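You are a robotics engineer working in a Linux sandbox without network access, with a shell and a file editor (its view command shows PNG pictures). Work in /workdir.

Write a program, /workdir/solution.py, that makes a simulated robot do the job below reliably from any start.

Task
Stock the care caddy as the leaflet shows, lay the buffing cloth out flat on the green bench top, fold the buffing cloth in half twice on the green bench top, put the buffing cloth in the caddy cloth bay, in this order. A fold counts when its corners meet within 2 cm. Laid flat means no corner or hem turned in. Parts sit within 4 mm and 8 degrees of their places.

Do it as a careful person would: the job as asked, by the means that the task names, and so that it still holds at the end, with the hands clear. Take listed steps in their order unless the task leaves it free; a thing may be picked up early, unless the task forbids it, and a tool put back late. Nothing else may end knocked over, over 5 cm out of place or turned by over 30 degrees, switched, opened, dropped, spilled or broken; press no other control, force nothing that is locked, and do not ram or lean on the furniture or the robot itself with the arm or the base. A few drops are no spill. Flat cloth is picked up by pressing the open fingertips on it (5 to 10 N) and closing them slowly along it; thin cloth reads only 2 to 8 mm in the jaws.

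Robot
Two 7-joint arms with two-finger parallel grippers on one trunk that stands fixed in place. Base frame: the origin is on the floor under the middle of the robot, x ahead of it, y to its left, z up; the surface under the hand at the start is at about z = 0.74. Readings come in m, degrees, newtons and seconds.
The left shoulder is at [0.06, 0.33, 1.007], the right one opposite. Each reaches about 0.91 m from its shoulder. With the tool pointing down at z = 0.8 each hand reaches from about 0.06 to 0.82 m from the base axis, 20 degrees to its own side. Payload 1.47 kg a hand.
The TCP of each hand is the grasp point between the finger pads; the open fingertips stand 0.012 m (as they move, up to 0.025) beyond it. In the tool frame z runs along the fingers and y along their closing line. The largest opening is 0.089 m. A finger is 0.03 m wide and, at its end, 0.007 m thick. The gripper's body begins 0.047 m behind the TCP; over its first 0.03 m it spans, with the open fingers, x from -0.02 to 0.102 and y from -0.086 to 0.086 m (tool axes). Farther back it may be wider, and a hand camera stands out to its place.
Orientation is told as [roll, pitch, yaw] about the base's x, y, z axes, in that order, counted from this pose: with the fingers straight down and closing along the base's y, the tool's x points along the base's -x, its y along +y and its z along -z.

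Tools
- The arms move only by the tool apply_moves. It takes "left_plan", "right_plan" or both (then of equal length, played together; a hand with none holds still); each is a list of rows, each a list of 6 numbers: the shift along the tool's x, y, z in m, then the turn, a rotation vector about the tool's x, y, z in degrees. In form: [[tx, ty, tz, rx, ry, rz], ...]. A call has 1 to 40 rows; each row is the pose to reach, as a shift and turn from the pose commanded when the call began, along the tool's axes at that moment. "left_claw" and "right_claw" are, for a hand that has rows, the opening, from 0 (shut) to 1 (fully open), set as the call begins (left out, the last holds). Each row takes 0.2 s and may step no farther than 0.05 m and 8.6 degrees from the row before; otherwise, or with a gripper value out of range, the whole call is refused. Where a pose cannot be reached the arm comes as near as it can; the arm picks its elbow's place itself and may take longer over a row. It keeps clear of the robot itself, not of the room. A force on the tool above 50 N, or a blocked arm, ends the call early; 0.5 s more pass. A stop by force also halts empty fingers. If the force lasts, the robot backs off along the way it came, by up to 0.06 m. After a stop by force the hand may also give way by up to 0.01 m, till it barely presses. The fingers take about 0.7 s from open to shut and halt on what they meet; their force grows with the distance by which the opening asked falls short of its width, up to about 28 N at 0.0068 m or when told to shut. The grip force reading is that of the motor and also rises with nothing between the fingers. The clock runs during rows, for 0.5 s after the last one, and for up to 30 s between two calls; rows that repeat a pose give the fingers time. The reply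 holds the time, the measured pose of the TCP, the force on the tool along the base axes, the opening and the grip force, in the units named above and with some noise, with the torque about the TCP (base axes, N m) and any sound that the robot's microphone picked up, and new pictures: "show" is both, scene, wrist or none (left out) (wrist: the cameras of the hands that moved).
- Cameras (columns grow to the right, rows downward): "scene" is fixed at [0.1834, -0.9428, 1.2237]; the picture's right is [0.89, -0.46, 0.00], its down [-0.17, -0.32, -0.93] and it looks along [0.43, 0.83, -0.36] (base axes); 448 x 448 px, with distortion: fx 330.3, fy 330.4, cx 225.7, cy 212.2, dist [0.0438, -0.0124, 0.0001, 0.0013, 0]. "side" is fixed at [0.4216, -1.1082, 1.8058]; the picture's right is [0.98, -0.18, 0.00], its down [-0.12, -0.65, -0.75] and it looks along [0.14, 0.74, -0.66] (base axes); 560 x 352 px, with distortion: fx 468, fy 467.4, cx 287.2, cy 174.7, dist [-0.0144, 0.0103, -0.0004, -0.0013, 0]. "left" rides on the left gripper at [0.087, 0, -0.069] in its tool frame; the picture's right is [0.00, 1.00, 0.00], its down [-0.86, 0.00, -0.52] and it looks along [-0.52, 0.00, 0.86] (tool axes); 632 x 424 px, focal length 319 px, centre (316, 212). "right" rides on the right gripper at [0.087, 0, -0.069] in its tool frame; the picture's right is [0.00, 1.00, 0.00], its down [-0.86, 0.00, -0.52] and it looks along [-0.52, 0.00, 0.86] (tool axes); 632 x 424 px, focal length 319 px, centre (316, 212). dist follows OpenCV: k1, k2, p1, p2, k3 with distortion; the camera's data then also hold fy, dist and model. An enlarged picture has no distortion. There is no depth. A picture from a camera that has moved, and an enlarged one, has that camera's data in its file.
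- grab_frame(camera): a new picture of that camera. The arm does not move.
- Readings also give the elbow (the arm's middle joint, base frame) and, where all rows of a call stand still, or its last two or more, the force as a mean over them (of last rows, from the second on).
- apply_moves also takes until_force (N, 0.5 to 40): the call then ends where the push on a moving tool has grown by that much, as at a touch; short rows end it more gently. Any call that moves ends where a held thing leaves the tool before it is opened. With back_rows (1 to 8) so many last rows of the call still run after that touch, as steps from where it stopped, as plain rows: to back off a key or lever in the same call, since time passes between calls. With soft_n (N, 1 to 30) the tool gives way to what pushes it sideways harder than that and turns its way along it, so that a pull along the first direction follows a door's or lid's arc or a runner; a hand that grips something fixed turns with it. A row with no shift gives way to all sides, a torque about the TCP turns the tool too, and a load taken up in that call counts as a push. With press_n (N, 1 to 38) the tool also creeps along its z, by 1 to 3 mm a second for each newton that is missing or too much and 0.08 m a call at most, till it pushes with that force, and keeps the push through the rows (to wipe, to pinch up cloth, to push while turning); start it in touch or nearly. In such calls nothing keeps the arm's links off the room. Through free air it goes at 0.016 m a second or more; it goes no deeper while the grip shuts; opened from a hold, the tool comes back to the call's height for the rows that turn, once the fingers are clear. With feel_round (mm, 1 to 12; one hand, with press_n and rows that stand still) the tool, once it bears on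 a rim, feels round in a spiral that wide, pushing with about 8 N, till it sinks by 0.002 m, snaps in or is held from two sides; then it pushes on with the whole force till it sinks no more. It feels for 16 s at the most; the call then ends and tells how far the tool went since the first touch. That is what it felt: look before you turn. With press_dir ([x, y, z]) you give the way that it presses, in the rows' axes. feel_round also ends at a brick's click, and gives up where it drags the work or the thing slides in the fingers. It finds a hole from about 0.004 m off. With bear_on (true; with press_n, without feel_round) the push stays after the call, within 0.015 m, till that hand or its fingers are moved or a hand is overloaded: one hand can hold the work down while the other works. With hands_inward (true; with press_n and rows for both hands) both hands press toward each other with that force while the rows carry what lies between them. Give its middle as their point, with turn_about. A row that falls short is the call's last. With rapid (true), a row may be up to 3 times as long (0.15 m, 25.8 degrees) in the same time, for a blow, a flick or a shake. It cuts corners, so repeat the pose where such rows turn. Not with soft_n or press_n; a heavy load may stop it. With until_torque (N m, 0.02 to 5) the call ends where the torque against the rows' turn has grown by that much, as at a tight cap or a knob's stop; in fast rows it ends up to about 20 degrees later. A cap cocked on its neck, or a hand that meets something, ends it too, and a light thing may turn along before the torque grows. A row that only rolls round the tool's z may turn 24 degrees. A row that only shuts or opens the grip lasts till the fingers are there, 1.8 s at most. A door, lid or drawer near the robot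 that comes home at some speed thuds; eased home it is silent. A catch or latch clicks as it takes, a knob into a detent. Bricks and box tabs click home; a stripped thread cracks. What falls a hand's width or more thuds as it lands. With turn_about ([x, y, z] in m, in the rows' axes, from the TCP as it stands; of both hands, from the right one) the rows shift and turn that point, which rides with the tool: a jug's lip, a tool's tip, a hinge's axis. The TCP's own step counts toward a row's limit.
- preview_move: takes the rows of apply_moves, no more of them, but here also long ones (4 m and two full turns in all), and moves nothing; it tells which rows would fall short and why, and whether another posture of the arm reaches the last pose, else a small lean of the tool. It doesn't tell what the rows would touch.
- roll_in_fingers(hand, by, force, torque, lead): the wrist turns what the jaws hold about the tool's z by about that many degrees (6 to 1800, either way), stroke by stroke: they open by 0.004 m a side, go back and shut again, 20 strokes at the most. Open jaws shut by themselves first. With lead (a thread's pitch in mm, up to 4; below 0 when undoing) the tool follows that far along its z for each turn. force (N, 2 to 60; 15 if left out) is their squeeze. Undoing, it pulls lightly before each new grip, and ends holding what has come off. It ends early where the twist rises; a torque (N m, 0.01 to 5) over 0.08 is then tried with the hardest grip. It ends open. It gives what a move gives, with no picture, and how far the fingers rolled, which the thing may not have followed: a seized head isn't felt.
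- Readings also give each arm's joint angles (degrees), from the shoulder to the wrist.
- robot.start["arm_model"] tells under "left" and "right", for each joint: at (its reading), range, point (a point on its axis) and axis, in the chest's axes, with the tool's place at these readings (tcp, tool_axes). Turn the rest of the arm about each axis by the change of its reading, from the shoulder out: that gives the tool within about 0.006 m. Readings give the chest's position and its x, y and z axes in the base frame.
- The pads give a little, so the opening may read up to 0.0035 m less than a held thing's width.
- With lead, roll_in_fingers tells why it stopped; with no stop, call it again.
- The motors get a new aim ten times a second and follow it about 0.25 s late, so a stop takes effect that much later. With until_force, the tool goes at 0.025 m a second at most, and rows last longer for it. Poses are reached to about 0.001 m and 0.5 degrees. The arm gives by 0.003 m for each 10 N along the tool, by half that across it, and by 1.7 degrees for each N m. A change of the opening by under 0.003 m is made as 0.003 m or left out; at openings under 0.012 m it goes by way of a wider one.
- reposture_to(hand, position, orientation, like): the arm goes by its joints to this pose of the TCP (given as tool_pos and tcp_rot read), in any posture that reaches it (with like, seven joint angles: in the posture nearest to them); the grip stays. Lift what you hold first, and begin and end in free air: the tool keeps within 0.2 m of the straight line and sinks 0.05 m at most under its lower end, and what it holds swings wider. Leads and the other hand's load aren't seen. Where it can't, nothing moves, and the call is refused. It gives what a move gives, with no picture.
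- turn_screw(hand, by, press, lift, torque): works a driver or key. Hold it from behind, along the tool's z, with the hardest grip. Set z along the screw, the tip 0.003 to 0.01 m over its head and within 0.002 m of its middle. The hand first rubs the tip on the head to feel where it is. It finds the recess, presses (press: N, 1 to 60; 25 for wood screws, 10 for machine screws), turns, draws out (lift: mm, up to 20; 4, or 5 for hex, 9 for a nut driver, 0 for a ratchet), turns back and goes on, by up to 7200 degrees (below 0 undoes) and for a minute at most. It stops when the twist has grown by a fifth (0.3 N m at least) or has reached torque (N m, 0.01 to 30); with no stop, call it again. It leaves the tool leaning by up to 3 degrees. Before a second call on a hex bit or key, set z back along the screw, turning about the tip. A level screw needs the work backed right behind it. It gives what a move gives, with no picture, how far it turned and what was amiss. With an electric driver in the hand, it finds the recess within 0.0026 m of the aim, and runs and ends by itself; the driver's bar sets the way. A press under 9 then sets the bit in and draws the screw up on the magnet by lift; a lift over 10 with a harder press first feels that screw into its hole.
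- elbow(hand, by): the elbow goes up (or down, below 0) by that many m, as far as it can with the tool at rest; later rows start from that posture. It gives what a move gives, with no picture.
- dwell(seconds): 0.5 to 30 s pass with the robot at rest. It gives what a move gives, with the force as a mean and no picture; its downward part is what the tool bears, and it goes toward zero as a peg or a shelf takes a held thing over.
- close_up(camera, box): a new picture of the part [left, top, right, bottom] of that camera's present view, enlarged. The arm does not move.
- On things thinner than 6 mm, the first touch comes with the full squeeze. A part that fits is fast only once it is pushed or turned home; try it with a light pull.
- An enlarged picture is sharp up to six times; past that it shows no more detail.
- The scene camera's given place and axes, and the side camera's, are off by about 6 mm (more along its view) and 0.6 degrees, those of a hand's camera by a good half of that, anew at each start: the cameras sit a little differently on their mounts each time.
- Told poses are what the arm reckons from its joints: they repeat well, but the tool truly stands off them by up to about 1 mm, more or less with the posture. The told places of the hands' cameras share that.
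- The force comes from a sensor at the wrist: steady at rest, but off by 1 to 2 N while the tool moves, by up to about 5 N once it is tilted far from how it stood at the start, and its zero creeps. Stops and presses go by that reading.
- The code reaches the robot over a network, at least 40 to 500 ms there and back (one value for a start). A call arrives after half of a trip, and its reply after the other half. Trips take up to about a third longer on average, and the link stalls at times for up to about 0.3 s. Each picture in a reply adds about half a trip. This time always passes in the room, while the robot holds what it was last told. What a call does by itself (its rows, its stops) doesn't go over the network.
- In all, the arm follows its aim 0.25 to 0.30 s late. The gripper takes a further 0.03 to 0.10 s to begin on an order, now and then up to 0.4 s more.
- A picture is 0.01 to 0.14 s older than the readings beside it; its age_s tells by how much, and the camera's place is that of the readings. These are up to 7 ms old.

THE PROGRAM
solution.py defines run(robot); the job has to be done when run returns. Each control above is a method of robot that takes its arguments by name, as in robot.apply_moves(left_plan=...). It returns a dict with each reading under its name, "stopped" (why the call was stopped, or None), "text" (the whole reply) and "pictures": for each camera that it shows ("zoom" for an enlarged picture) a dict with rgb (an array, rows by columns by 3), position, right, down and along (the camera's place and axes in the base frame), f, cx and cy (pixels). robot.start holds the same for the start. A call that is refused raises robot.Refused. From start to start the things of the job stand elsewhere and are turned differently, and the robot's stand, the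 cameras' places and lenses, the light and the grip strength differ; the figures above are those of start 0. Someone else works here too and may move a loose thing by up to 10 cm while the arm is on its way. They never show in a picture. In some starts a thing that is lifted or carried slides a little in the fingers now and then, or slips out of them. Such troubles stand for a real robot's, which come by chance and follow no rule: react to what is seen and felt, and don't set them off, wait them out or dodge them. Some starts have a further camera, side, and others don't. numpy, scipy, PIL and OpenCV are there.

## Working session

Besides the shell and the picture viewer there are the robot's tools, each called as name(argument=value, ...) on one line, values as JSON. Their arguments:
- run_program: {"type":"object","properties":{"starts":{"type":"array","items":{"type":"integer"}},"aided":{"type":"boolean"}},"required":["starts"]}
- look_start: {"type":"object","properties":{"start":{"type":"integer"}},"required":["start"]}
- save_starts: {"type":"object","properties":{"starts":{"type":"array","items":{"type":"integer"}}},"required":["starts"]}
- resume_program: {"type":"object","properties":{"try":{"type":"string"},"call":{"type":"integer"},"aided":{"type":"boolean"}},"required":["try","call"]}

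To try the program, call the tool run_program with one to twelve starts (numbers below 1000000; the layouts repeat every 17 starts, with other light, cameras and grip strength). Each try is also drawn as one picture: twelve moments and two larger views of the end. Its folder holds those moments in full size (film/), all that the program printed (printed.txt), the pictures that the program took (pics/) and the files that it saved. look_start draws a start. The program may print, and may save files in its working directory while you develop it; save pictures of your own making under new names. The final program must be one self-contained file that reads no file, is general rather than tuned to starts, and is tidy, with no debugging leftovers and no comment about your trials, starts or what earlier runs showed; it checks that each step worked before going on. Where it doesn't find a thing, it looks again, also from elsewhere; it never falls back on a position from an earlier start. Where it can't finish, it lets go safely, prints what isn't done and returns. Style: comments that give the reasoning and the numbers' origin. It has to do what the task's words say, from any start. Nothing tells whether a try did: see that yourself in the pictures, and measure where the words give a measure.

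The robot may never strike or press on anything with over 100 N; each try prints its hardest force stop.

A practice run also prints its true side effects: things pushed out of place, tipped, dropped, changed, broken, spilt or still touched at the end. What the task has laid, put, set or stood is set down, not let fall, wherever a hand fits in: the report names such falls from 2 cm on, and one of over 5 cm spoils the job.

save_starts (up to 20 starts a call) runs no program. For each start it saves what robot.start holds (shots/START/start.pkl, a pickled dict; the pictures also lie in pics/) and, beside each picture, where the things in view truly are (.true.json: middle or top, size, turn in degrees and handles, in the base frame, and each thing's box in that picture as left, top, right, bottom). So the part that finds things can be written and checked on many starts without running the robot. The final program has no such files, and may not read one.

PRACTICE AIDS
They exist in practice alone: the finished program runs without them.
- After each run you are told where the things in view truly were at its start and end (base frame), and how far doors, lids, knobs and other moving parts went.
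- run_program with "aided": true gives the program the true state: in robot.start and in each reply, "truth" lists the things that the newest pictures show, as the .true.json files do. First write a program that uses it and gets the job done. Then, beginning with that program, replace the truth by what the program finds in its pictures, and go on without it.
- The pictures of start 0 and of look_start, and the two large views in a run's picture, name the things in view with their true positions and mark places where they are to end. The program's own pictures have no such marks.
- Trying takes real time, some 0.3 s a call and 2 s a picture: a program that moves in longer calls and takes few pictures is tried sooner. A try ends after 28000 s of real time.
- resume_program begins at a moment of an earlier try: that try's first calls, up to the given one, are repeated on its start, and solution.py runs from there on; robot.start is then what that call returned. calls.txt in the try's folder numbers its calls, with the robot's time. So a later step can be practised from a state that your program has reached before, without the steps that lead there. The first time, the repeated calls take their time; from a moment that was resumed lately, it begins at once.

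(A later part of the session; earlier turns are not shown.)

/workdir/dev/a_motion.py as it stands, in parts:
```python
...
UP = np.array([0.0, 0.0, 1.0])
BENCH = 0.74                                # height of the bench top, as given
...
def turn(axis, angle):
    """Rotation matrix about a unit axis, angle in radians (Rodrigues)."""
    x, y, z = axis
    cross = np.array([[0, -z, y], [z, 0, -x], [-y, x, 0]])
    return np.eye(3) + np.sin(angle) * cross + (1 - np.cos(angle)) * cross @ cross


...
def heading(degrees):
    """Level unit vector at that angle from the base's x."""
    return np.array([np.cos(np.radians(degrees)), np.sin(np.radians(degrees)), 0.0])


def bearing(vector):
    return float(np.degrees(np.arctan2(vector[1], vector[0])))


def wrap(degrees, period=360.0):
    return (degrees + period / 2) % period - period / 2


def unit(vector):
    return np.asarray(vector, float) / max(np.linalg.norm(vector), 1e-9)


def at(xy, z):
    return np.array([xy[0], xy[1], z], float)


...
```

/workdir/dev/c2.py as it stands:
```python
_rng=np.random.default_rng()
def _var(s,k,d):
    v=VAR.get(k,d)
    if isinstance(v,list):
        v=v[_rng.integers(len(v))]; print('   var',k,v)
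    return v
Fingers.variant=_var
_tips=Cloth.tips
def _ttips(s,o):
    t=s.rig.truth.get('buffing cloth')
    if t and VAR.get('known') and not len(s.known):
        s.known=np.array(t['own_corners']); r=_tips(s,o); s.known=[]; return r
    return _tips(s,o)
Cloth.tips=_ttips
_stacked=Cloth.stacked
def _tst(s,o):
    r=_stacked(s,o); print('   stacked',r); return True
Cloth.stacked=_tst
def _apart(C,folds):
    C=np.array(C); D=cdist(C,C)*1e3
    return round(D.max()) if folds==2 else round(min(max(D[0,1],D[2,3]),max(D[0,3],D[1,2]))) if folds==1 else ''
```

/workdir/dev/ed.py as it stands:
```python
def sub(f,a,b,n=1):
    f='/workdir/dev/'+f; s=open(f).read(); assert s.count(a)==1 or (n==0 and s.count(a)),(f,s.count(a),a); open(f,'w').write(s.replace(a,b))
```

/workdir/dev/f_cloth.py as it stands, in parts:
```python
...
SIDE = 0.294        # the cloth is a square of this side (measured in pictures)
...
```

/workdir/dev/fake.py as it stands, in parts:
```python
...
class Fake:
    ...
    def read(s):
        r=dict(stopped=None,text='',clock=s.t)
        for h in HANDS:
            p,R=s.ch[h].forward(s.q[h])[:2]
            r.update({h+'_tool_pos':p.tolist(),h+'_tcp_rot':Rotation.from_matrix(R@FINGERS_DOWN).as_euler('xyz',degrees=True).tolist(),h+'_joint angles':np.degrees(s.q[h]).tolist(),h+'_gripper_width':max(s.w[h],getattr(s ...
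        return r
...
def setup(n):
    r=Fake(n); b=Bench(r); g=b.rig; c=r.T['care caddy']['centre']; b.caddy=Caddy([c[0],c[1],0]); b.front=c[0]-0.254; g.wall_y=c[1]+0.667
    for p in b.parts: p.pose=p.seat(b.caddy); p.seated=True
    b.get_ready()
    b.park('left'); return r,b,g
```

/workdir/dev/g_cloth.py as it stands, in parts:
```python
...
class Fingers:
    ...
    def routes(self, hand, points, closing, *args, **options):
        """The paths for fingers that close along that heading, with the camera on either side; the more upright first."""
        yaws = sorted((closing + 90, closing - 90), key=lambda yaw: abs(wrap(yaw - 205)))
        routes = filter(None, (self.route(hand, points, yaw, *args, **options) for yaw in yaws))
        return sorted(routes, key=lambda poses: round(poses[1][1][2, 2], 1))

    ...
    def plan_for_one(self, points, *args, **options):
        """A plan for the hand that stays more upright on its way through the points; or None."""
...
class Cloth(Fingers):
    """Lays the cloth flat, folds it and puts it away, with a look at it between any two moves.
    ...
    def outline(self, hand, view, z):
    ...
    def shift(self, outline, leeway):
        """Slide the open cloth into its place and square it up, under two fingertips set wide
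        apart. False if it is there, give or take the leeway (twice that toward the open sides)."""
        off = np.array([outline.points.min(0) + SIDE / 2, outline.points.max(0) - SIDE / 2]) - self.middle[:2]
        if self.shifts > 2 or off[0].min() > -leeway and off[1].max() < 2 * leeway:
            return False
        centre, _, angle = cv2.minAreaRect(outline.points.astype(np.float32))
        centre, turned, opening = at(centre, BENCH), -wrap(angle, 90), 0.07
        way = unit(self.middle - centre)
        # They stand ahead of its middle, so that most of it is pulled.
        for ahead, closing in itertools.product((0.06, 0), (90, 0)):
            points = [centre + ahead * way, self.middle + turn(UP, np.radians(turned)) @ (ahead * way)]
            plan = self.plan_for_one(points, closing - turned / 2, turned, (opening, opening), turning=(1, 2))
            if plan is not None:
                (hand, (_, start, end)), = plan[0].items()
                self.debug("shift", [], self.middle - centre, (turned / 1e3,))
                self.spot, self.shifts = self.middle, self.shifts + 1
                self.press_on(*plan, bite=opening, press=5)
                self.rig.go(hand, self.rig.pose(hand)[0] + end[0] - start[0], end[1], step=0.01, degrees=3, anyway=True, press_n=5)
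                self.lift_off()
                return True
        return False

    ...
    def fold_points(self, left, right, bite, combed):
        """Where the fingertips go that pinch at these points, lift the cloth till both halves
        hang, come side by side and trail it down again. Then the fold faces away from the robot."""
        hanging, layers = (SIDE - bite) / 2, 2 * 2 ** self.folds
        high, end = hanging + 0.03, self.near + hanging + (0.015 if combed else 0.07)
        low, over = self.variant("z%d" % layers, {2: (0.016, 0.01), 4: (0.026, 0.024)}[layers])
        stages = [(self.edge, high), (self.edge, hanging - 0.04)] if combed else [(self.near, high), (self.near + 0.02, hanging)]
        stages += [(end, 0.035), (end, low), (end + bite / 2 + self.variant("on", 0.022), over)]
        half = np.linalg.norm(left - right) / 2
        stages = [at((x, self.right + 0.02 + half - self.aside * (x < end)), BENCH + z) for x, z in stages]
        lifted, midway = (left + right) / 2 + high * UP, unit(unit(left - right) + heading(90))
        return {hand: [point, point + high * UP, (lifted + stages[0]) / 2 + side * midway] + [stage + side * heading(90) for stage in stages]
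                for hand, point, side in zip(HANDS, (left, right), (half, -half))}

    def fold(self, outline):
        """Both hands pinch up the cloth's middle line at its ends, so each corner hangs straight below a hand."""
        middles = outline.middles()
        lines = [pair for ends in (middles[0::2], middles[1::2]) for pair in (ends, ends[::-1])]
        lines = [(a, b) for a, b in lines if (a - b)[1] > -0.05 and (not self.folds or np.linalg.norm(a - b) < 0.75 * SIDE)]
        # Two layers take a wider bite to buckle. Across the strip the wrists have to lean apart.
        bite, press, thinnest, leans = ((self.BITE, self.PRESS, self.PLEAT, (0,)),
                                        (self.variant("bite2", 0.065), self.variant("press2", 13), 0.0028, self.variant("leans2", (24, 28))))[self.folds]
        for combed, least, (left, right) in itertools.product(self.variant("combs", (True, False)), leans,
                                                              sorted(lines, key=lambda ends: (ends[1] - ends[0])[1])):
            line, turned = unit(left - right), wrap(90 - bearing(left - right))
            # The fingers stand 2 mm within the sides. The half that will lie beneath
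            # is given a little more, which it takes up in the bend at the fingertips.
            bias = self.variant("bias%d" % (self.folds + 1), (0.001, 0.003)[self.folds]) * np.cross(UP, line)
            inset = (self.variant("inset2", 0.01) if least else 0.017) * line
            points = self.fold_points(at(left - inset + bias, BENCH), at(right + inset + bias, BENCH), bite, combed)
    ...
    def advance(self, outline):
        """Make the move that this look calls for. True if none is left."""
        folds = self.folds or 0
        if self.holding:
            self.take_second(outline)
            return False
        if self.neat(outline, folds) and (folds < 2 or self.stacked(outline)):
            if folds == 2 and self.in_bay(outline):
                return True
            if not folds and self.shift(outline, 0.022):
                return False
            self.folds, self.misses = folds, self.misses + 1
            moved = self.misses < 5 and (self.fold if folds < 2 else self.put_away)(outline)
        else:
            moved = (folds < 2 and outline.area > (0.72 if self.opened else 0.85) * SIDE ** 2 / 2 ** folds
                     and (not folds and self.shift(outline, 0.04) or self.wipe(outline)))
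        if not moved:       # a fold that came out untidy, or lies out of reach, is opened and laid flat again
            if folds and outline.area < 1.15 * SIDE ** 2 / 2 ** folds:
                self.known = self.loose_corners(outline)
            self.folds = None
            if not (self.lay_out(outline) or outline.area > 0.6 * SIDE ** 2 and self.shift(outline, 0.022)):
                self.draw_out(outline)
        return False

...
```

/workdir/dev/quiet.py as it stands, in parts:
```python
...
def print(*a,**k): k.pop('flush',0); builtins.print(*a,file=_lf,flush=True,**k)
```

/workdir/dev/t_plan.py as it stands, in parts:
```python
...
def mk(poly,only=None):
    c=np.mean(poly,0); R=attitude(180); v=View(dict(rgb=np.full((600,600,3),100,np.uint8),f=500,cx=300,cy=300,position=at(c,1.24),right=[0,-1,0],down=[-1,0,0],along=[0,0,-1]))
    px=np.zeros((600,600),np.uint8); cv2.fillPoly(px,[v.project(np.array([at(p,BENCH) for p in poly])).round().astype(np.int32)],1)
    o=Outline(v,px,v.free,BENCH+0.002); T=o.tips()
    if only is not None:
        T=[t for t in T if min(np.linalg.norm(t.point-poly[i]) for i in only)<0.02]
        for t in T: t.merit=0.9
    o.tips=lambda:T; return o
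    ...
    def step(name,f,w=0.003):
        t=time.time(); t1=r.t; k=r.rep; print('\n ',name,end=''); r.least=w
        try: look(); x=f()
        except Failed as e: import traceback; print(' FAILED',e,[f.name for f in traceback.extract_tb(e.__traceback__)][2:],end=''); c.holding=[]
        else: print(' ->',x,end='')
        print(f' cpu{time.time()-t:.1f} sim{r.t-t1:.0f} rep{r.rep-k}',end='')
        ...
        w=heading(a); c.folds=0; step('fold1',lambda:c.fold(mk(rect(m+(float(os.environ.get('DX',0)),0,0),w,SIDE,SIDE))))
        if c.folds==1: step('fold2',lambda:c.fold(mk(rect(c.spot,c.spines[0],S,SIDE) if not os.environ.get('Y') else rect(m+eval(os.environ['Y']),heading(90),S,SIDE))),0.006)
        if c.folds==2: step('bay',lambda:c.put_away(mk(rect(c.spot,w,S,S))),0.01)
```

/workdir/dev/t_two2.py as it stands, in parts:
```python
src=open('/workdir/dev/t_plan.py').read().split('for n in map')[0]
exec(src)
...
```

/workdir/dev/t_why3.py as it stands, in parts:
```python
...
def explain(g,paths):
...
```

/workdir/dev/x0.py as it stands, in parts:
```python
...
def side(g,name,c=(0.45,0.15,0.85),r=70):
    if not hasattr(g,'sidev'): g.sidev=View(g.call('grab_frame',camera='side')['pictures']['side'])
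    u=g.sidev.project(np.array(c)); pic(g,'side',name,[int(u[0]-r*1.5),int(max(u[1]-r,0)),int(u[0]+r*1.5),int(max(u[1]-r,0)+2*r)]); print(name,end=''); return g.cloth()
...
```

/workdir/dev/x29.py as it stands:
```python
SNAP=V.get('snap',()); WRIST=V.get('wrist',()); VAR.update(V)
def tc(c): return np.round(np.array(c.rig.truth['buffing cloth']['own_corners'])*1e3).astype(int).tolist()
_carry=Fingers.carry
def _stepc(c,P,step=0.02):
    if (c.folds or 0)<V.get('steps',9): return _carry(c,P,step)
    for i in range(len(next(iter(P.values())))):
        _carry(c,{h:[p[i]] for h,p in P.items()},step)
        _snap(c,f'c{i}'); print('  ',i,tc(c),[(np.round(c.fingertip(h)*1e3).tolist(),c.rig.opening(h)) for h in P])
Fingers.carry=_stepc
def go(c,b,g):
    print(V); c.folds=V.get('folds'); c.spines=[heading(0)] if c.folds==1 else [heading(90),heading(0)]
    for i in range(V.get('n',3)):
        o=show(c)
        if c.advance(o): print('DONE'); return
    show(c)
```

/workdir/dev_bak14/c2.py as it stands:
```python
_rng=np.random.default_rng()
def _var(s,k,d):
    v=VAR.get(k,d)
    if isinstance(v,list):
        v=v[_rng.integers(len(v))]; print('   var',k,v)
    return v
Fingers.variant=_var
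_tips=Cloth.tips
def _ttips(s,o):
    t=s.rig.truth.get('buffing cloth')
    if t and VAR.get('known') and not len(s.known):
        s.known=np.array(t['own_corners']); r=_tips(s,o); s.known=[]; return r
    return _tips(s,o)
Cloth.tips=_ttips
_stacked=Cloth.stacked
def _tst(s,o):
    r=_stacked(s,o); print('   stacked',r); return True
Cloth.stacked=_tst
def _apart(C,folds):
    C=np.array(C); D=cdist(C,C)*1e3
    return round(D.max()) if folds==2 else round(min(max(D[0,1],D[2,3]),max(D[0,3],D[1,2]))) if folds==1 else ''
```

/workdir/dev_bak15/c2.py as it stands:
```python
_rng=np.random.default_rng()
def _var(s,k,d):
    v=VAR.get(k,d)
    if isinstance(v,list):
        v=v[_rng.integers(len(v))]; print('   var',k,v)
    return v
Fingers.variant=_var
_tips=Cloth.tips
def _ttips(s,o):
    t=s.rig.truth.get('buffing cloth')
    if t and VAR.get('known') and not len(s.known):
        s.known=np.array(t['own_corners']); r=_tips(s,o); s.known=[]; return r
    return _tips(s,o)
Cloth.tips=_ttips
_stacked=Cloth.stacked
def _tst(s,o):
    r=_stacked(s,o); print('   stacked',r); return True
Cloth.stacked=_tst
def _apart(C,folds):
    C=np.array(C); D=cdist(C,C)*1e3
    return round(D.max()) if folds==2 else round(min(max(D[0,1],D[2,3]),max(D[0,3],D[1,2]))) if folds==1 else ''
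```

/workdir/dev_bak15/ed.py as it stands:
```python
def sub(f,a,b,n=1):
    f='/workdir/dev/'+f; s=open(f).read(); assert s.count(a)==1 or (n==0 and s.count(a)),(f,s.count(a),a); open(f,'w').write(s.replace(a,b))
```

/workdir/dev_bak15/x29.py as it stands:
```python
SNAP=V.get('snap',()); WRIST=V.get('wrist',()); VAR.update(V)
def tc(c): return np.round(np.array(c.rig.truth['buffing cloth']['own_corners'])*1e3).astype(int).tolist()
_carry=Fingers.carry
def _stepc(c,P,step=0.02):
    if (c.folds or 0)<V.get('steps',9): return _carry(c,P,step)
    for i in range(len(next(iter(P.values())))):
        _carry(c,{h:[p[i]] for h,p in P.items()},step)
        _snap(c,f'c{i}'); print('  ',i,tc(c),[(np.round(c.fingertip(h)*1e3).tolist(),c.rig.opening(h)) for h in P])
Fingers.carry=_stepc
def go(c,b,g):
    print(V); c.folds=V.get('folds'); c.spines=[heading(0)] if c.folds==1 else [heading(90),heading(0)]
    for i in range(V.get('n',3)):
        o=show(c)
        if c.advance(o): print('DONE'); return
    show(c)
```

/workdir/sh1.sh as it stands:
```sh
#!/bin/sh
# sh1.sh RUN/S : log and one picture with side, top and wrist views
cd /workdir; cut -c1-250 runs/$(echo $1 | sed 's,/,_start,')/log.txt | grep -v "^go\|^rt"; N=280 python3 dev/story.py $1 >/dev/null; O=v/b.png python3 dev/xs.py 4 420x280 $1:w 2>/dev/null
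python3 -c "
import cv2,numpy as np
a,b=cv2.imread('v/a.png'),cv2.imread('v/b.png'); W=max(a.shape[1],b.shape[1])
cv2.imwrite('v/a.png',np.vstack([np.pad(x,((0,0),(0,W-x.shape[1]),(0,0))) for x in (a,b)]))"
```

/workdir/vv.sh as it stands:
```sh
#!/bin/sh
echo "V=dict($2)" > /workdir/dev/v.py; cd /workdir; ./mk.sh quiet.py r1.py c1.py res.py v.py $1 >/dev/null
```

```bash
cd /workdir; cat > dev/t_two4.py <<'E'
src=open('/workdir/dev/t_why3.py').read().split("if __name__")[0]
exec(src)
n=int(sys.argv[1]); r,b,g=setup(n); c=Cloth(b); c.folds=1; c.spines=[heading(0)]
S=SIDE/2
def rect(t,w,a,b): u=np.cross(w,UP); return [t+i*a/2*w+j*b/2*u for i,j in ((1,1),(1,-1),(-1,-1),(-1,1))]
_plan=c.plan
def plan(routes):
    p=_plan(routes)
    for L in routes['left']:
      for R in routes['right']:
        print('  ',[round(bearing(-P[1][1][:,0])) for P in (L,R)],p is not None); explain(g,dict(left=L,right=R))
    return p
c.plan=plan
print(c.fold(mk(rect(c.middle-(0.05,0,0),heading(0),S,SIDE))))
E
VAR="dict(leans2=(28,),combs=(True,))" python3 dev/t_two4.py 7 | cut -c1-260| head -30; VAR="dict(leans2=(28,),combs=(True,))" python3 dev/t_two4.py 1 | cut -c1-260| head -20
```

```text
   [-180, -180] False
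     WHY sw0 [-15, 0] [array([446., 268., 913.]), array([326., 245., 913.])] [ 46.  14. -45. 113.  14.  86.   7.] [ 67.  26.   5.  96. -29.  49.  78.] ([np.float64(-0.02), np.float64(0.52)], np.float64(0.018))
     WHY sw0 [-15, -25] [array([446., 268., 913.]), array([326., 245., 913.])] [ 46.  14. -45. 113.  14.  86.   7.] [ 35.  34.  45.  94. -53.  60.  90.] ([np.float64(-0.02), np.float64(0.33)], np.float64(0.018))
     WHY sw0 [-15, 20] [array([446., 268., 913.]), array([326., 245., 913.])] [ 46.  14. -45. 113.  14.  86.   7.] [ 95.  29. -29.  97.  -9.  45.  65.] ([np.float64(-0.02), np.float64(0.24)], np.float64(0.018))
False
   [-180, -180] False
     WHY sw0 [-15, 0] [array([573., 164., 913.]), array([443., 164., 913.])] [ 28.  43. -21.  65.  19. 102.   7.] [ 58.  23.   1. 101. -35.  46.  81.] ([np.float64(0.49), np.float64(0.58)], np.float64(0.003))
     WHY sw0 [-15, -25] [array([573., 164., 913.]), array([443., 164., 913.])] [ 28.  43. -21.  65.  19. 102.   7.] [ 20.  32.  48.  98. -59.  59.  93.] ([np.float64(0.49), np.float64(0.3)], np.float64(0.003))
     WHY sw0 [-15, -50] [array([573., 164., 913.]), array([443., 164., 913.])] [ 28.  43. -21.  65.  19. 102.   7.] [  6.  50.  74.  97. -79.  76.  99.] ([np.float64(0.49), np.float64(0.6)], np.float64(0.003))
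     WHY sw0 [20, 0] [array([487., 162., 814.]), array([487.,  32., 814.])] [-21.  15.  34. 133.  35.  37.  74.] [ 37.  24.  -2. 117.  49.  35. -95.] ([np.float64(0.04), np.float64(0.56)], np.float64(0.004))
     WHY sw0 [-15, 20] [array([573., 164., 913.]), array([443., 164., 913.])] [ 28.  43. -21.  65.  19. 102.   7.] [ 94.  29. -41. 103.  -8.  40.  64.] ([np.float64(0.49), np.float64(0.25)], np.float64(0.003))
     WHY sw0 [20, -25] [array([461., 177., 913.]), array([371.,  85., 913.])] [-19.   9.  29. 117.  20.  72.  47.] [-36.  13.  88. 135. -36.  22.  36.] ([np.float64(0.11), np.float64(-0.04)], np.float64(0.014))
     WHY sw0 [20, -50] [array([487., 162., 814.]), array([487.,  32., 814.])] [-21.  15.  34. 133.  35.  37.  74.] [-37.  82.  84. 115. -74.  55. -16.] ([np.float64(0.04), np.float64(0.42)], np.float64(0.004))
     WHY sw0 [20, 20] [array([517., 170., 913.]), array([407., 124., 913.])] [-12.  25.  30.  96.   4.  82.  38.] [ 92.  13. -38. 121. -11.  27.  43.] ([np.float64(0.18), np.float64(-0.02)], np.float64(0.01))
False
```

```bash
cd /workdir; cat > /tmp/e.py <<'E'
exec(open('/workdir/dev/ed.py').read())
sub('g_cloth.py','self.variant("leans2", (24, 28))','self.variant("leans2", (16, 20))')
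sub('g_cloth.py','''        """Slide the open cloth into its place and square it up, under two fingertips set wide
        apart. False if it is there, give or take the leeway (twice that toward the open sides)."""
        off = np.array([outline.points.min(0) + SIDE / 2, outline.points.max(0) - SIDE / 2]) - self.middle[:2]
        if self.shifts > 2 or off[0].min() > -leeway and off[1].max() < 2 * leeway:
            return False
        centre, _, angle = cv2.minAreaRect(outline.points.astype(np.float32))
        centre, turned, opening = at(centre, BENCH), -wrap(angle, 90), 0.07
        way = unit(self.middle - centre)
        # They stand ahead of its middle, so that most of it is pulled.
        for ahead, closing in itertools.product((0.06, 0), (90, 0)):
            points = [centre + ahead * way, self.middle + turn(UP, np.radians(turned)) @ (ahead * way)]
            plan = self.plan_for_one(points, closing - turned / 2, turned, (opening, opening), turning=(1, 2))
            if plan is not None:
                (hand, (_, start, end)), = plan[0].items()
                self.debug("shift", [], self.middle - centre, (turned / 1e3,))
                self.spot, self.shifts = self.middle, self.shifts + 1
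''','''        """Slide the cloth into its place and square it up, under two fingertips set wide apart. False if it is there, give or take
        the leeway (twice that toward the open sides). Once folded, it is turned end on, so that the hands can take it side by side."""
        centre, size, angle = cv2.minAreaRect(outline.points.astype(np.float32))
        turned = -wrap(angle + 90 * (size[1] > size[0]), 180) if self.folds == 1 else -wrap(angle, 90)
        off = np.array([outline.points.min(0) + SIDE / 2, outline.points.max(0) - SIDE / 2]) - self.middle[:2]
        if self.shifts > 2 or off[0].min() > -leeway and off[1].max() < 2 * leeway and (self.folds != 1 or abs(turned) < 20):
            return False
        centre, opening = at(centre, BENCH), 0.07
        way = unit(self.middle - centre)
        # They stand ahead of its middle, so that most of it is pulled.
        for ahead, closing in itertools.product((0,) if self.folds else (0.06, 0), (90 - turned / 2, -turned / 2)):
            points = [centre + ahead * way, self.middle + turn(UP, np.radians(turned)) @ (ahead * way)]
            plan = self.plan_for_one(points, closing, turned, (opening, opening), turning=(1, 2))
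            if plan is not None:
                (hand, (_, start, end)), = plan[0].items()
                self.debug("shift", [], self.middle - centre, (turned / 1e3,))
                self.spot, self.shifts = self.middle, self.shifts + 1
                self.spines = [turn(UP, np.radians(turned)) @ spine for spine in self.spines]
''')
sub('g_cloth.py','''            if not folds and self.shift(outline, 0.022):
                return False
            self.folds, self.misses = folds, self.misses + 1
''','''            if folds < 2 and self.shift(outline, 0.022):
                return False
            self.folds, self.misses = folds, self.misses + 1
''')
sub('t_plan.py',"""        if c.folds==1: step('fold2',lambda:c.fold(mk(rect(c.spot,c.spines[0],S,SIDE) if not os.environ.get('Y') else rect(m+eval(os.environ['Y']),heading(90),S,SIDE))),0.006)""",
"""        if c.folds==1: step('turn',lambda:c.shift(mk(rect(c.spot,heading(a/2),S,SIDE)),0.022)); step('fold2',lambda:c.fold(mk(rect(m,heading(90+a),S,SIDE))),0.006)""")
E
python3 /tmp/e.py;  W=f A="[0]" python3 dev/t_plan.py 7 10 12 15 0 1 2>&1 | grep -v fold1| cut -c1-250
```

```text
start 7 0.278 0.114 [ 0.745 -0.06  -0.007]
  turn view r [ 0.02 -0.07]  shift [90] -> True cpu0.7 sim25 rep1
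  fold2 view r [ 0.03 -0.08]  again [0, 1, 16]   l:yaw270 ln16 sw-43 r:yaw90 ln16 sw-2   l:yaw270 ln16 sw-49 r:yaw90 ln16 sw-0 -> True cpu1.2 sim36 rep1
  bay view r [ 0.03 -0.08]  away [0, 0]   r:yaw270 ln2 sw-3   r:yaw270 ln0 sw3 -> True cpu0.9 sim42 rep0
start 10 0.428 0.014 [ 0.885 -0.14   0.232]
  turn view r [0.02 0.01]  shift [90] -> True cpu0.8 sim33 rep3
  fold2 view r [-0.06 -0.03]  again [0, 1, 16]   l:yaw270 ln16 sw-47 r:yaw90 ln16 sw-1   l:yaw270 ln16 sw-46 r:yaw90 ln16 sw0 -> True cpu1.4 sim45 rep3
  bay view r [ 0.03 -0.  ]  away [0, 0]   r:yaw270 ln2 sw-1   r:yaw270 ln0 sw4 -> True cpu2.0 sim44 rep1
start 12 0.278 0.214 [0.72  0.064 0.314]
  turn view r [ 0.02 -0.15]  shift [90] -> True cpu2.6 sim32 rep3
  fold2 view r [ 0.02 -0.15]  again [0, 1, 16]   l:yaw270 ln16 sw-31 r:yaw90 ln26 sw-2   l:yaw270 ln16 sw-37 r:yaw90 ln16 sw3 -> True cpu2.5 sim45 rep3
  bay view r [ 0.03 -0.16]  away [9, 0]   l:yaw270 ln2 sw-39   l:yaw270 ln0 sw-57 -> True cpu1.8 sim50 rep3
start 15 0.228 0.064 [0.654 0.028 0.105]
  turn view r [ 0.02 -0.07]  shift [90] -> True cpu0.5 sim23 rep0
  fold2 view r [ 0.03 -0.08]  again [0, 1, 16]   l:yaw270 ln16 sw-41 r:yaw90 ln16 sw-3   l:yaw270 ln16 sw-50 r:yaw90 ln16 sw-1 -> True cpu1.0 sim36 rep1
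  bay view r [-0.06 -0.03]  away [0, 0]   r:yaw270 ln2 sw2   r:yaw270 ln0 sw7 -> True cpu0.9 sim42 rep0
start 0 0.278 0.014 [ 0.762 -0.12   0.247]
  turn view r [ 0.03 -0.08]  shift [90] -> True cpu0.6 sim23 rep0
  fold2 view r [ 0.03 -0.08]  again [0, 1, 16]   l:yaw270 ln16 sw-43 r:yaw90 ln16 sw-1   l:yaw270 ln16 sw-50 r:yaw90 ln16 sw1 -> True cpu1.2 sim38 rep2
  bay view r [0.02 0.01]  away [0, 0]   r:yaw270 ln2 sw2   r:yaw270 ln0 sw8 -> True cpu0.9 sim42 rep0
start 1 0.378 0.014 [ 0.827 -0.004  0.382]
  turn view r [ 0.03 -0.08]  shift [90] -> True cpu0.5 sim26 rep1
  fold2 view r [0.02 0.01]  again [0, 1, 16]   l:yaw270 ln16 sw-31 r:yaw90 ln16 sw-3   l:yaw270 ln16 sw-46 r:yaw90 ln16 sw2 -> True cpu1.3 sim41 rep3
  bay view r [ 0.03 -0.  ]  away [0, 0]   r:yaw270 ln2 sw-3   r:yaw270 ln0 sw3 -> True cpu1.4 sim42 rep0
```

```bash
cd /workdir; ./vv.sh "x29.py c2.py" "truth=30,steps=2,n=2,folds=1,wrist=('ridge','shut','laid'),snap=('shut',),press2=13,bite2=0.065,bias2=0.003"
```

```text
(no output)
```

resume_program(try="103_start75", call=243, aided=true)

```text
start 75: the program ran to its end; ended at 508 s after 56 calls; force stops 0; side effects: none; picture: runs/107_start75/film.png
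truly, at the start (base frame, m): guitar polish bottle middle [0.365, -0.163, 0.796], turned -120.0 degrees; lemon oil bottle middle [0.333, -0.273, 0.789], turned 77.0 degrees; fret paste tin middle [0.32, 0.146, 0.753], turned -50.0 degrees; string cleaner stick middle [0.285, -0.28, 0.78], turned -107.0 degrees; fret eraser middle [0.343, -0.029, 0.754], turned 161.0 degrees; dusting brush middle [0.342, 0.026, 0.79], turned -79.0 degrees; buffing cloth middle [0.458, 0.246, 0.763], its own corners [[0.409, 0.25, 0.741], [0.428, 0.142, 0.741], [0.392, 0.236, 0.796], [0.547, 0.356, 0.741]], 23% lying open; green bench top top [0.678, 0.135, 0.74], turned 90.0 degrees; caddy cloth bay top [0.532, -0.036, 0.746], turned 90.0 degrees; care caddy middle [0.532, -0.102, 0.757], turned -90.0 degrees; care kit leaflet middle [0.841, -0.05, 0.873], turned -89.0 degrees
truly, at the end (base frame, m): guitar polish bottle middle [0.598, -0.23, 0.804], turned -121.0 degrees; lemon oil bottle middle [0.598, -0.162, 0.797], turned 136.0 degrees; fret paste tin middle [0.531, -0.231, 0.775], turned 43.0 degrees; string cleaner stick middle [0.536, -0.161, 0.788], turned 173.0 degrees; fret eraser middle [0.467, -0.229, 0.774], turned 90.0 degrees; dusting brush middle [0.473, -0.16, 0.798], turned -80.0 degrees; buffing cloth middle [0.416, 0.19, 0.745], its own corners [[0.372, 0.105, 0.741], [0.369, 0.107, 0.742], [0.344, 0.122, 0.741], [0.344, 0.121, 0.747]], 27% lying open; green bench top top [0.678, 0.135, 0.74], turned 90.0 degrees; caddy cloth bay top [0.532, -0.036, 0.746], turned 90.0 degrees
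```

```bash
cd /workdir; ./sh1.sh 107/75
```

```text
{'truth': 30, 'steps': 2, 'n': 2, 'folds': 1, 'wrist': ('ridge', 'shut', 'laid'), 'snap': ('shut',), 'press2': 13, 'bite2': 0.065, 'bias2': 0.003}
#4 t=433 LOOK folds=1 open=0.51 whole=True bay=0 neat=1 sides [148, 299, 148, 295] stray 6 mid [400, 260] truth [[329, 113, 746], [332, 108, 741], [329, 403, 741], [329, 406, 749]] 0.5 0.755 apart 9
#4 t=433 shift [58, 2, 0] [89]
#14 t=453 LOOK folds=1 open=0.51 whole=True bay=0 neat=1 sides [150, 298, 148, 296] stray 6 mid [460, 261] truth [[603, 185, 746], [607, 187, 741], [313, 196, 741], [310, 195, 749]] 0.49 0.752 apart 9
#14 t=453 again [1, 1, 16]
#23 t=470 ridge l[460, 316, 745] yaw269 ln16 sw-43 F[-0.3, 0.3, 13.7] w35.0 r[459, 213, 745] yaw89 ln16 sw0 F[0.6, -0.9, 13.3] w35.7
    tc [[592, 188, 745], [596, 190, 741], [335, 192, 741], [332, 192, 748]]
    tc [[592, 188, 745], [596, 190, 741], [335, 192, 741], [332, 192, 748]]
#28 t=480 shut l[459, 315, 746] yaw269 ln16 sw-42 F[-0.6, -1.3, 5.2] w4.6 r[456, 210, 746] yaw88 ln16 sw-0 F[-0.3, 0.4, 7.1] w4.2
    tc [[571, 187, 746], [574, 187, 741], [342, 196, 741], [340, 195, 748]]
    tc [[571, 187, 746], [574, 187, 741], [342, 196, 741], [340, 195, 748]]
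   0 [[500, 182, 786], [490, 194, 779], [457, 201, 767], [453, 190, 773]] [([456.0, 314.0, 885.0], 0.0046), ([454.0, 207.0, 883.0], 0.0042)]
   1 [[406, 147, 799], [374, 165, 782], [343, 170, 775], [336, 159, 780]] [([342.0, 284.0, 891.0], 0.0046), ([341.0, 176.0, 891.0], 0.0042)]
   2 [[246, 126, 781], [231, 142, 776], [225, 132, 783], [217, 125, 787]] [([224.0, 253.0, 894.0], 0.0042), ([224.0, 144.0, 894.0], 0.0042)]
   3 [[263, 119, 715], [237, 136, 707], [214, 136, 710], [207, 129, 715]] [([224.0, 253.0, 824.0], 0.0042), ([225.0, 144.0, 824.0], 0.0042)]
   4 [[372, 106, 741], [370, 108, 742], [344, 124, 741], [343, 123, 747]] [([440.0, 252.0, 779.0], 0.0042), ([439.0, 142.0, 777.0], 0.0034)]
   0 [[373, 106, 741], [370, 108, 742], [344, 124, 741], [344, 123, 747]] [([440.0, 253.0, 770.0], 0.0042), ([441.0, 144.0, 769.0], 0.0034)]
#44 t=491 laid l[440, 253, 770] yaw270 ln16 sw-50 F[-0.1, -2.2, -0.1] w4.2 r[441, 144, 769] yaw90 ln16 sw1 F[-0.1, 1.5, -0.3] w3.4
    tc [[373, 106, 741], [370, 108, 742], [344, 124, 741], [344, 123, 747]]
    tc [[373, 106, 741], [370, 108, 742], [344, 124, 741], [344, 123, 747]]
#56 t=507 LOOK folds=2 open=0.26 whole=True bay=0 neat=0 sides [144, 164, 158, 144] stray 21 mid [415, 191] truth [[372, 105, 741], [369, 107, 742], [344, 122, 741], [344, 121, 747]] 0.27 0.76 apart 33
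```

View /workdir/v/a.png

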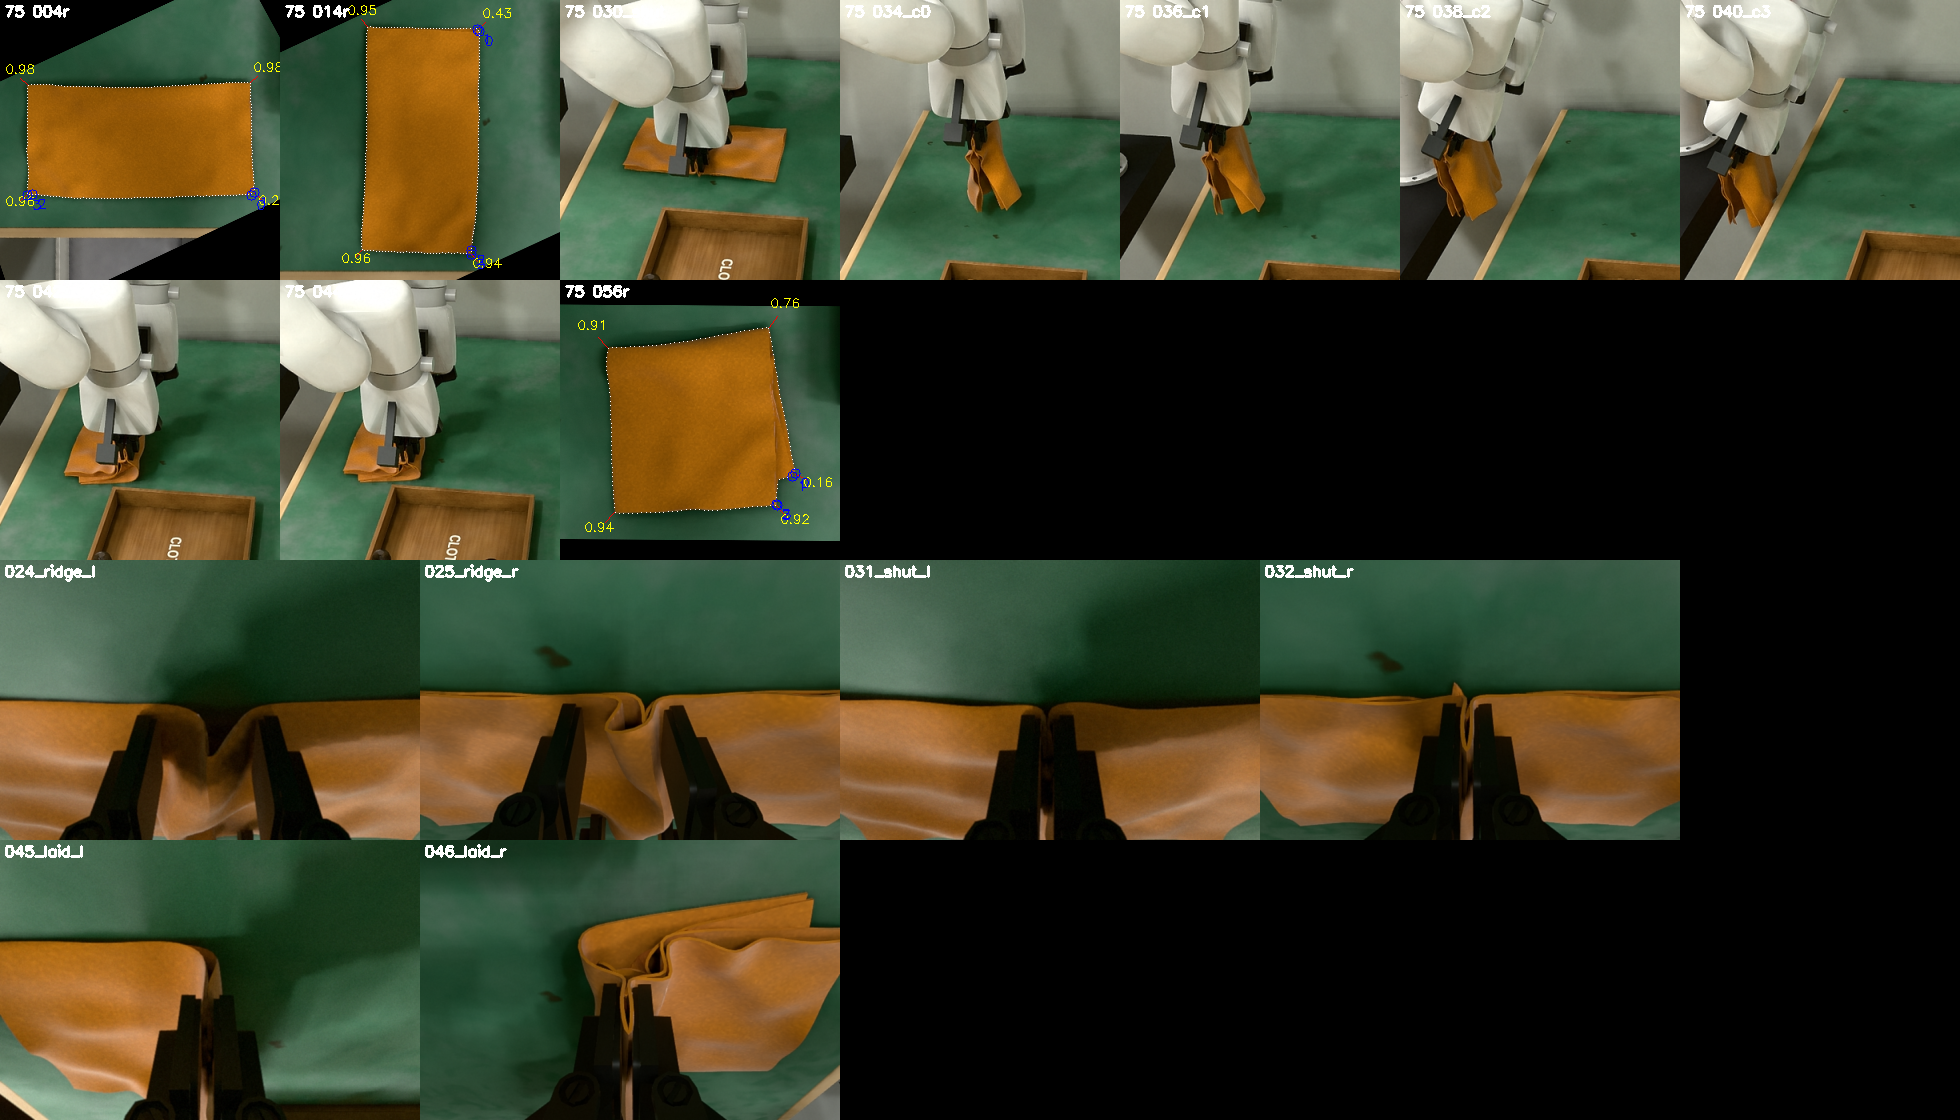

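```bash
cd /workdir; sed -n 243,262p runs/107_start75/calls.txt | cut -c1-100; cat > /tmp/e.py <<'E'
exec(open('/workdir/dev/ed.py').read())
sub('g_cloth.py','''        stages += [(end, 0.035), (end, low), (end + bite''','''        if combed and self.variant("lowpass%d" % layers, 0):
            stages = [(self.edge, high), (self.edge, low + 0.01), (self.front, low)]
        else:
            stages += [(end, 0.035)]
        stages += [(end, low), (end + bite''')
E
python3 /tmp/e.py; VAR="dict(lowpass4=1,z4=(0.016,0.024))" W=f A="[0]" python3 dev/t_plan.py 7 10 12 15 0 1 2>&1 | grep  "fold2\|start"| cut -c1-250
```

```text
243 430.2 s close_up
244 431.4 s dwell
245 432.6 s apply_moves
246 432.8 s grab_frame
247 433.0 s close_up
248 436.1 s apply_moves
249 437.8 s apply_moves
250 439.3 s apply_moves
251 440.8 s apply_moves
252 447.4 s apply_moves
253 448.7 s apply_moves
254 450.4 s apply_moves
255 452.9 s apply_moves
256 453.0 s grab_frame
257 453.2 s close_up
258 457.9 s apply_moves
259 461.1 s apply_moves
260 462.3 s reposture_to
261 463.9 s apply_moves
262 465.4 s apply_moves
start 7 0.278 0.114 [ 0.745 -0.06  -0.007]
  fold2 view r [ 0.03 -0.08]  again [0, 1, 16]   l:yaw270 ln16 sw-43 r:yaw90 ln16 sw-2   l:yaw270 ln16 sw-50 r:yaw90 ln16 sw1 -> True cpu1.2 sim37 rep1
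start 10 0.428 0.014 [ 0.885 -0.14   0.232]
  fold2 view r [-0.06 -0.03]  again [0, 1, 16]   l:yaw270 ln16 sw-47 r:yaw90 ln16 sw-1   l:yaw270 ln16 sw-48 r:yaw90 ln16 sw0 -> True cpu1.7 sim46 rep3
start 12 0.278 0.214 [0.72  0.064 0.314]
  fold2 view r [ 0.02 -0.15]  again [0, 1, 16]   l:yaw270 ln16 sw-31 r:yaw90 ln26 sw-2   l:yaw270 ln16 sw-42 r:yaw90 ln16 sw4 -> True cpu2.5 sim46 rep3
start 15 0.228 0.064 [0.654 0.028 0.105]
  fold2 view r [ 0.03 -0.08]  again [0, 1, 16]   l:yaw270 ln16 sw-41 r:yaw90 ln16 sw-3   l:yaw270 ln16 sw-52 r:yaw90 ln16 sw0 -> True cpu1.2 sim37 rep1
start 0 0.278 0.014 [ 0.762 -0.12   0.247]
  fold2 view r [ 0.03 -0.08]  again [0, 1, 16]   l:yaw270 ln16 sw-43 r:yaw90 ln16 sw-1   l:yaw270 ln16 sw-52 r:yaw90 ln16 sw1 -> True cpu1.1 sim39 rep2
start 1 0.378 0.014 [ 0.827 -0.004  0.382]
  fold2 view r [0.02 0.01]  again [0, 1, 16]   l:yaw270 ln16 sw-31 r:yaw90 ln16 sw-3   l:yaw270 ln16 sw-49 r:yaw90 ln16 sw2 -> True cpu1.4 sim41 rep3
```

```bash
cd /workdir; python3 dev/mkres.py 107/75@257=go; sed -i 's/c.spines=\[heading(0)\] if/c.spines=[heading(V.get("spine",0))] if/' dev/x29.py; ./vv.sh "x29.py c2.py" "truth=30,steps=2,n=1,folds=1,spine=90,wrist=('ridge','shut','laid'),press2=13,bite2=0.065,bias2=0.003,lowpass4=1,z4=(0.016,0.024),inset2=0.016,leans2=(18,22)"
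```

```text
[(453.2, 'go')]
```

resume_program(try="107_start75", call=257, aided=true)

```text
start 75: the program ran to its end; ended at 511 s after 45 calls; force stops 0; side effects: none; picture: runs/108_start75/film.png
truly, at the start (base frame, m): guitar polish bottle middle [0.365, -0.163, 0.796], turned -120.0 degrees; lemon oil bottle middle [0.333, -0.273, 0.789], turned 77.0 degrees; fret paste tin middle [0.32, 0.146, 0.753], turned -50.0 degrees; string cleaner stick middle [0.285, -0.28, 0.78], turned -107.0 degrees; fret eraser middle [0.343, -0.029, 0.754], turned 161.0 degrees; dusting brush middle [0.342, 0.026, 0.79], turned -79.0 degrees; buffing cloth middle [0.458, 0.246, 0.763], its own corners [[0.409, 0.25, 0.741], [0.428, 0.142, 0.741], [0.392, 0.236, 0.796], [0.547, 0.356, 0.741]], 23% lying open; green bench top top [0.678, 0.135, 0.74], turned 90.0 degrees; caddy cloth bay top [0.532, -0.036, 0.746], turned 90.0 degrees; care caddy middle [0.532, -0.102, 0.757], turned -90.0 degrees; care kit leaflet middle [0.841, -0.05, 0.873], turned -89.0 degrees
truly, at the end (base frame, m): guitar polish bottle middle [0.598, -0.23, 0.804], turned -121.0 degrees; lemon oil bottle middle [0.598, -0.162, 0.797], turned 136.0 degrees; fret paste tin middle [0.531, -0.231, 0.775], turned 43.0 degrees; string cleaner stick middle [0.536, -0.161, 0.788], turned 173.0 degrees; fret eraser middle [0.467, -0.229, 0.774], turned 90.0 degrees; dusting brush middle [0.473, -0.16, 0.798], turned -80.0 degrees; buffing cloth middle [0.408, 0.192, 0.745], its own corners [[0.34, 0.119, 0.741], [0.319, 0.134, 0.741], [0.335, 0.134, 0.744], [0.358, 0.115, 0.747]], 28% lying open; green bench top top [0.678, 0.135, 0.74], turned 90.0 degrees; caddy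 cloth bay top [0.532, -0.036, 0.746], turned 90.0 degrees
```

```bash
cd /workdir; ./sh1.sh 108/75
```

```text
{'truth': 30, 'steps': 2, 'n': 1, 'folds': 1, 'spine': 90, 'wrist': ('ridge', 'shut', 'laid'), 'press2': 13, 'bite2': 0.065, 'bias2': 0.003, 'lowpass4': 1, 'z4': (0.016, 0.024), 'inset2': 0.016, 'leans2': (18, 22)}
#4 t=456 LOOK folds=1 open=0.51 whole=True bay=0 neat=1 sides [149, 298, 148, 296] stray 6 mid [459, 261] truth [[603, 185, 746], [607, 187, 741], [313, 196, 741], [310, 195, 749]] 0.49 0.752 apart 9
#4 t=456 again [1, 1, 18]
#13 t=473 ridge l[460, 308, 745] yaw269 ln18 sw-43 F[-0.1, -0.5, 13.1] w35.0 r[457, 220, 746] yaw89 ln18 sw-1 F[-0.5, -0.5, 13.6] w35.3
    tc [[588, 187, 745], [593, 190, 741], [329, 199, 741], [326, 198, 748]]
    tc [[588, 187, 745], [593, 190, 741], [329, 199, 741], [326, 198, 748]]
#18 t=483 shut l[459, 308, 747] yaw269 ln18 sw-43 F[1.3, -0.9, 6.5] w3.4 r[456, 216, 747] yaw89 ln18 sw-1 F[1.3, 1.0, 6.5] w4.6
    tc [[574, 189, 745], [580, 193, 741], [342, 205, 741], [339, 205, 748]]
    tc [[574, 189, 745], [580, 193, 741], [342, 205, 741], [339, 205, 748]]
   0 [[474, 195, 762], [455, 216, 743], [445, 217, 767], [436, 213, 771]] [([455.0, 309.0, 885.0], 0.0034), ([454.0, 212.0, 882.0], 0.0046)]
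   1 [[369, 160, 771], [357, 180, 751], [348, 181, 776], [338, 176, 779]] [([341.0, 275.0, 891.0], 0.0034), ([340.0, 178.0, 890.0], 0.0046)]
   2 [[257, 124, 776], [244, 145, 754], [230, 145, 782], [221, 141, 787]] [([225.0, 240.0, 894.0], 0.0034), ([225.0, 144.0, 895.0], 0.0046)]
   3 [[250, 126, 655], [235, 146, 634], [221, 146, 661], [212, 143, 666]] [([223.0, 241.0, 775.0], 0.0034), ([225.0, 144.0, 775.0], 0.0046)]
   4 [[275, 126, 648], [256, 141, 630], [254, 140, 654], [246, 138, 659]] [([280.0, 240.0, 764.0], 0.0034), ([280.0, 144.0, 764.0], 0.0046)]
   0 [[338, 120, 741], [317, 137, 741], [328, 138, 744], [328, 137, 750]] [([440.0, 240.0, 760.0], 0.0034), ([440.0, 144.0, 760.0], 0.0046)]
#33 t=494 laid l[440, 240, 760] yaw270 ln18 sw-52 F[-0.2, -0.2, 0.1] w3.4 r[440, 144, 760] yaw90 ln18 sw1 F[-0.1, 0.4, 0.1] w4.6
    tc [[338, 120, 741], [317, 137, 741], [328, 138, 744], [328, 137, 750]]
    tc [[338, 120, 741], [317, 137, 741], [328, 138, 744], [328, 137, 750]]
#45 t=511 LOOK folds=2 open=0.27 whole=True bay=0 neat=0 sides [154, 175, 145, 146] stray 20 mid [408, 190] truth [[340, 119, 741], [319, 134, 741], [335, 134, 744], [358, 115, 747]] 0.28 0.764 apart 44
```

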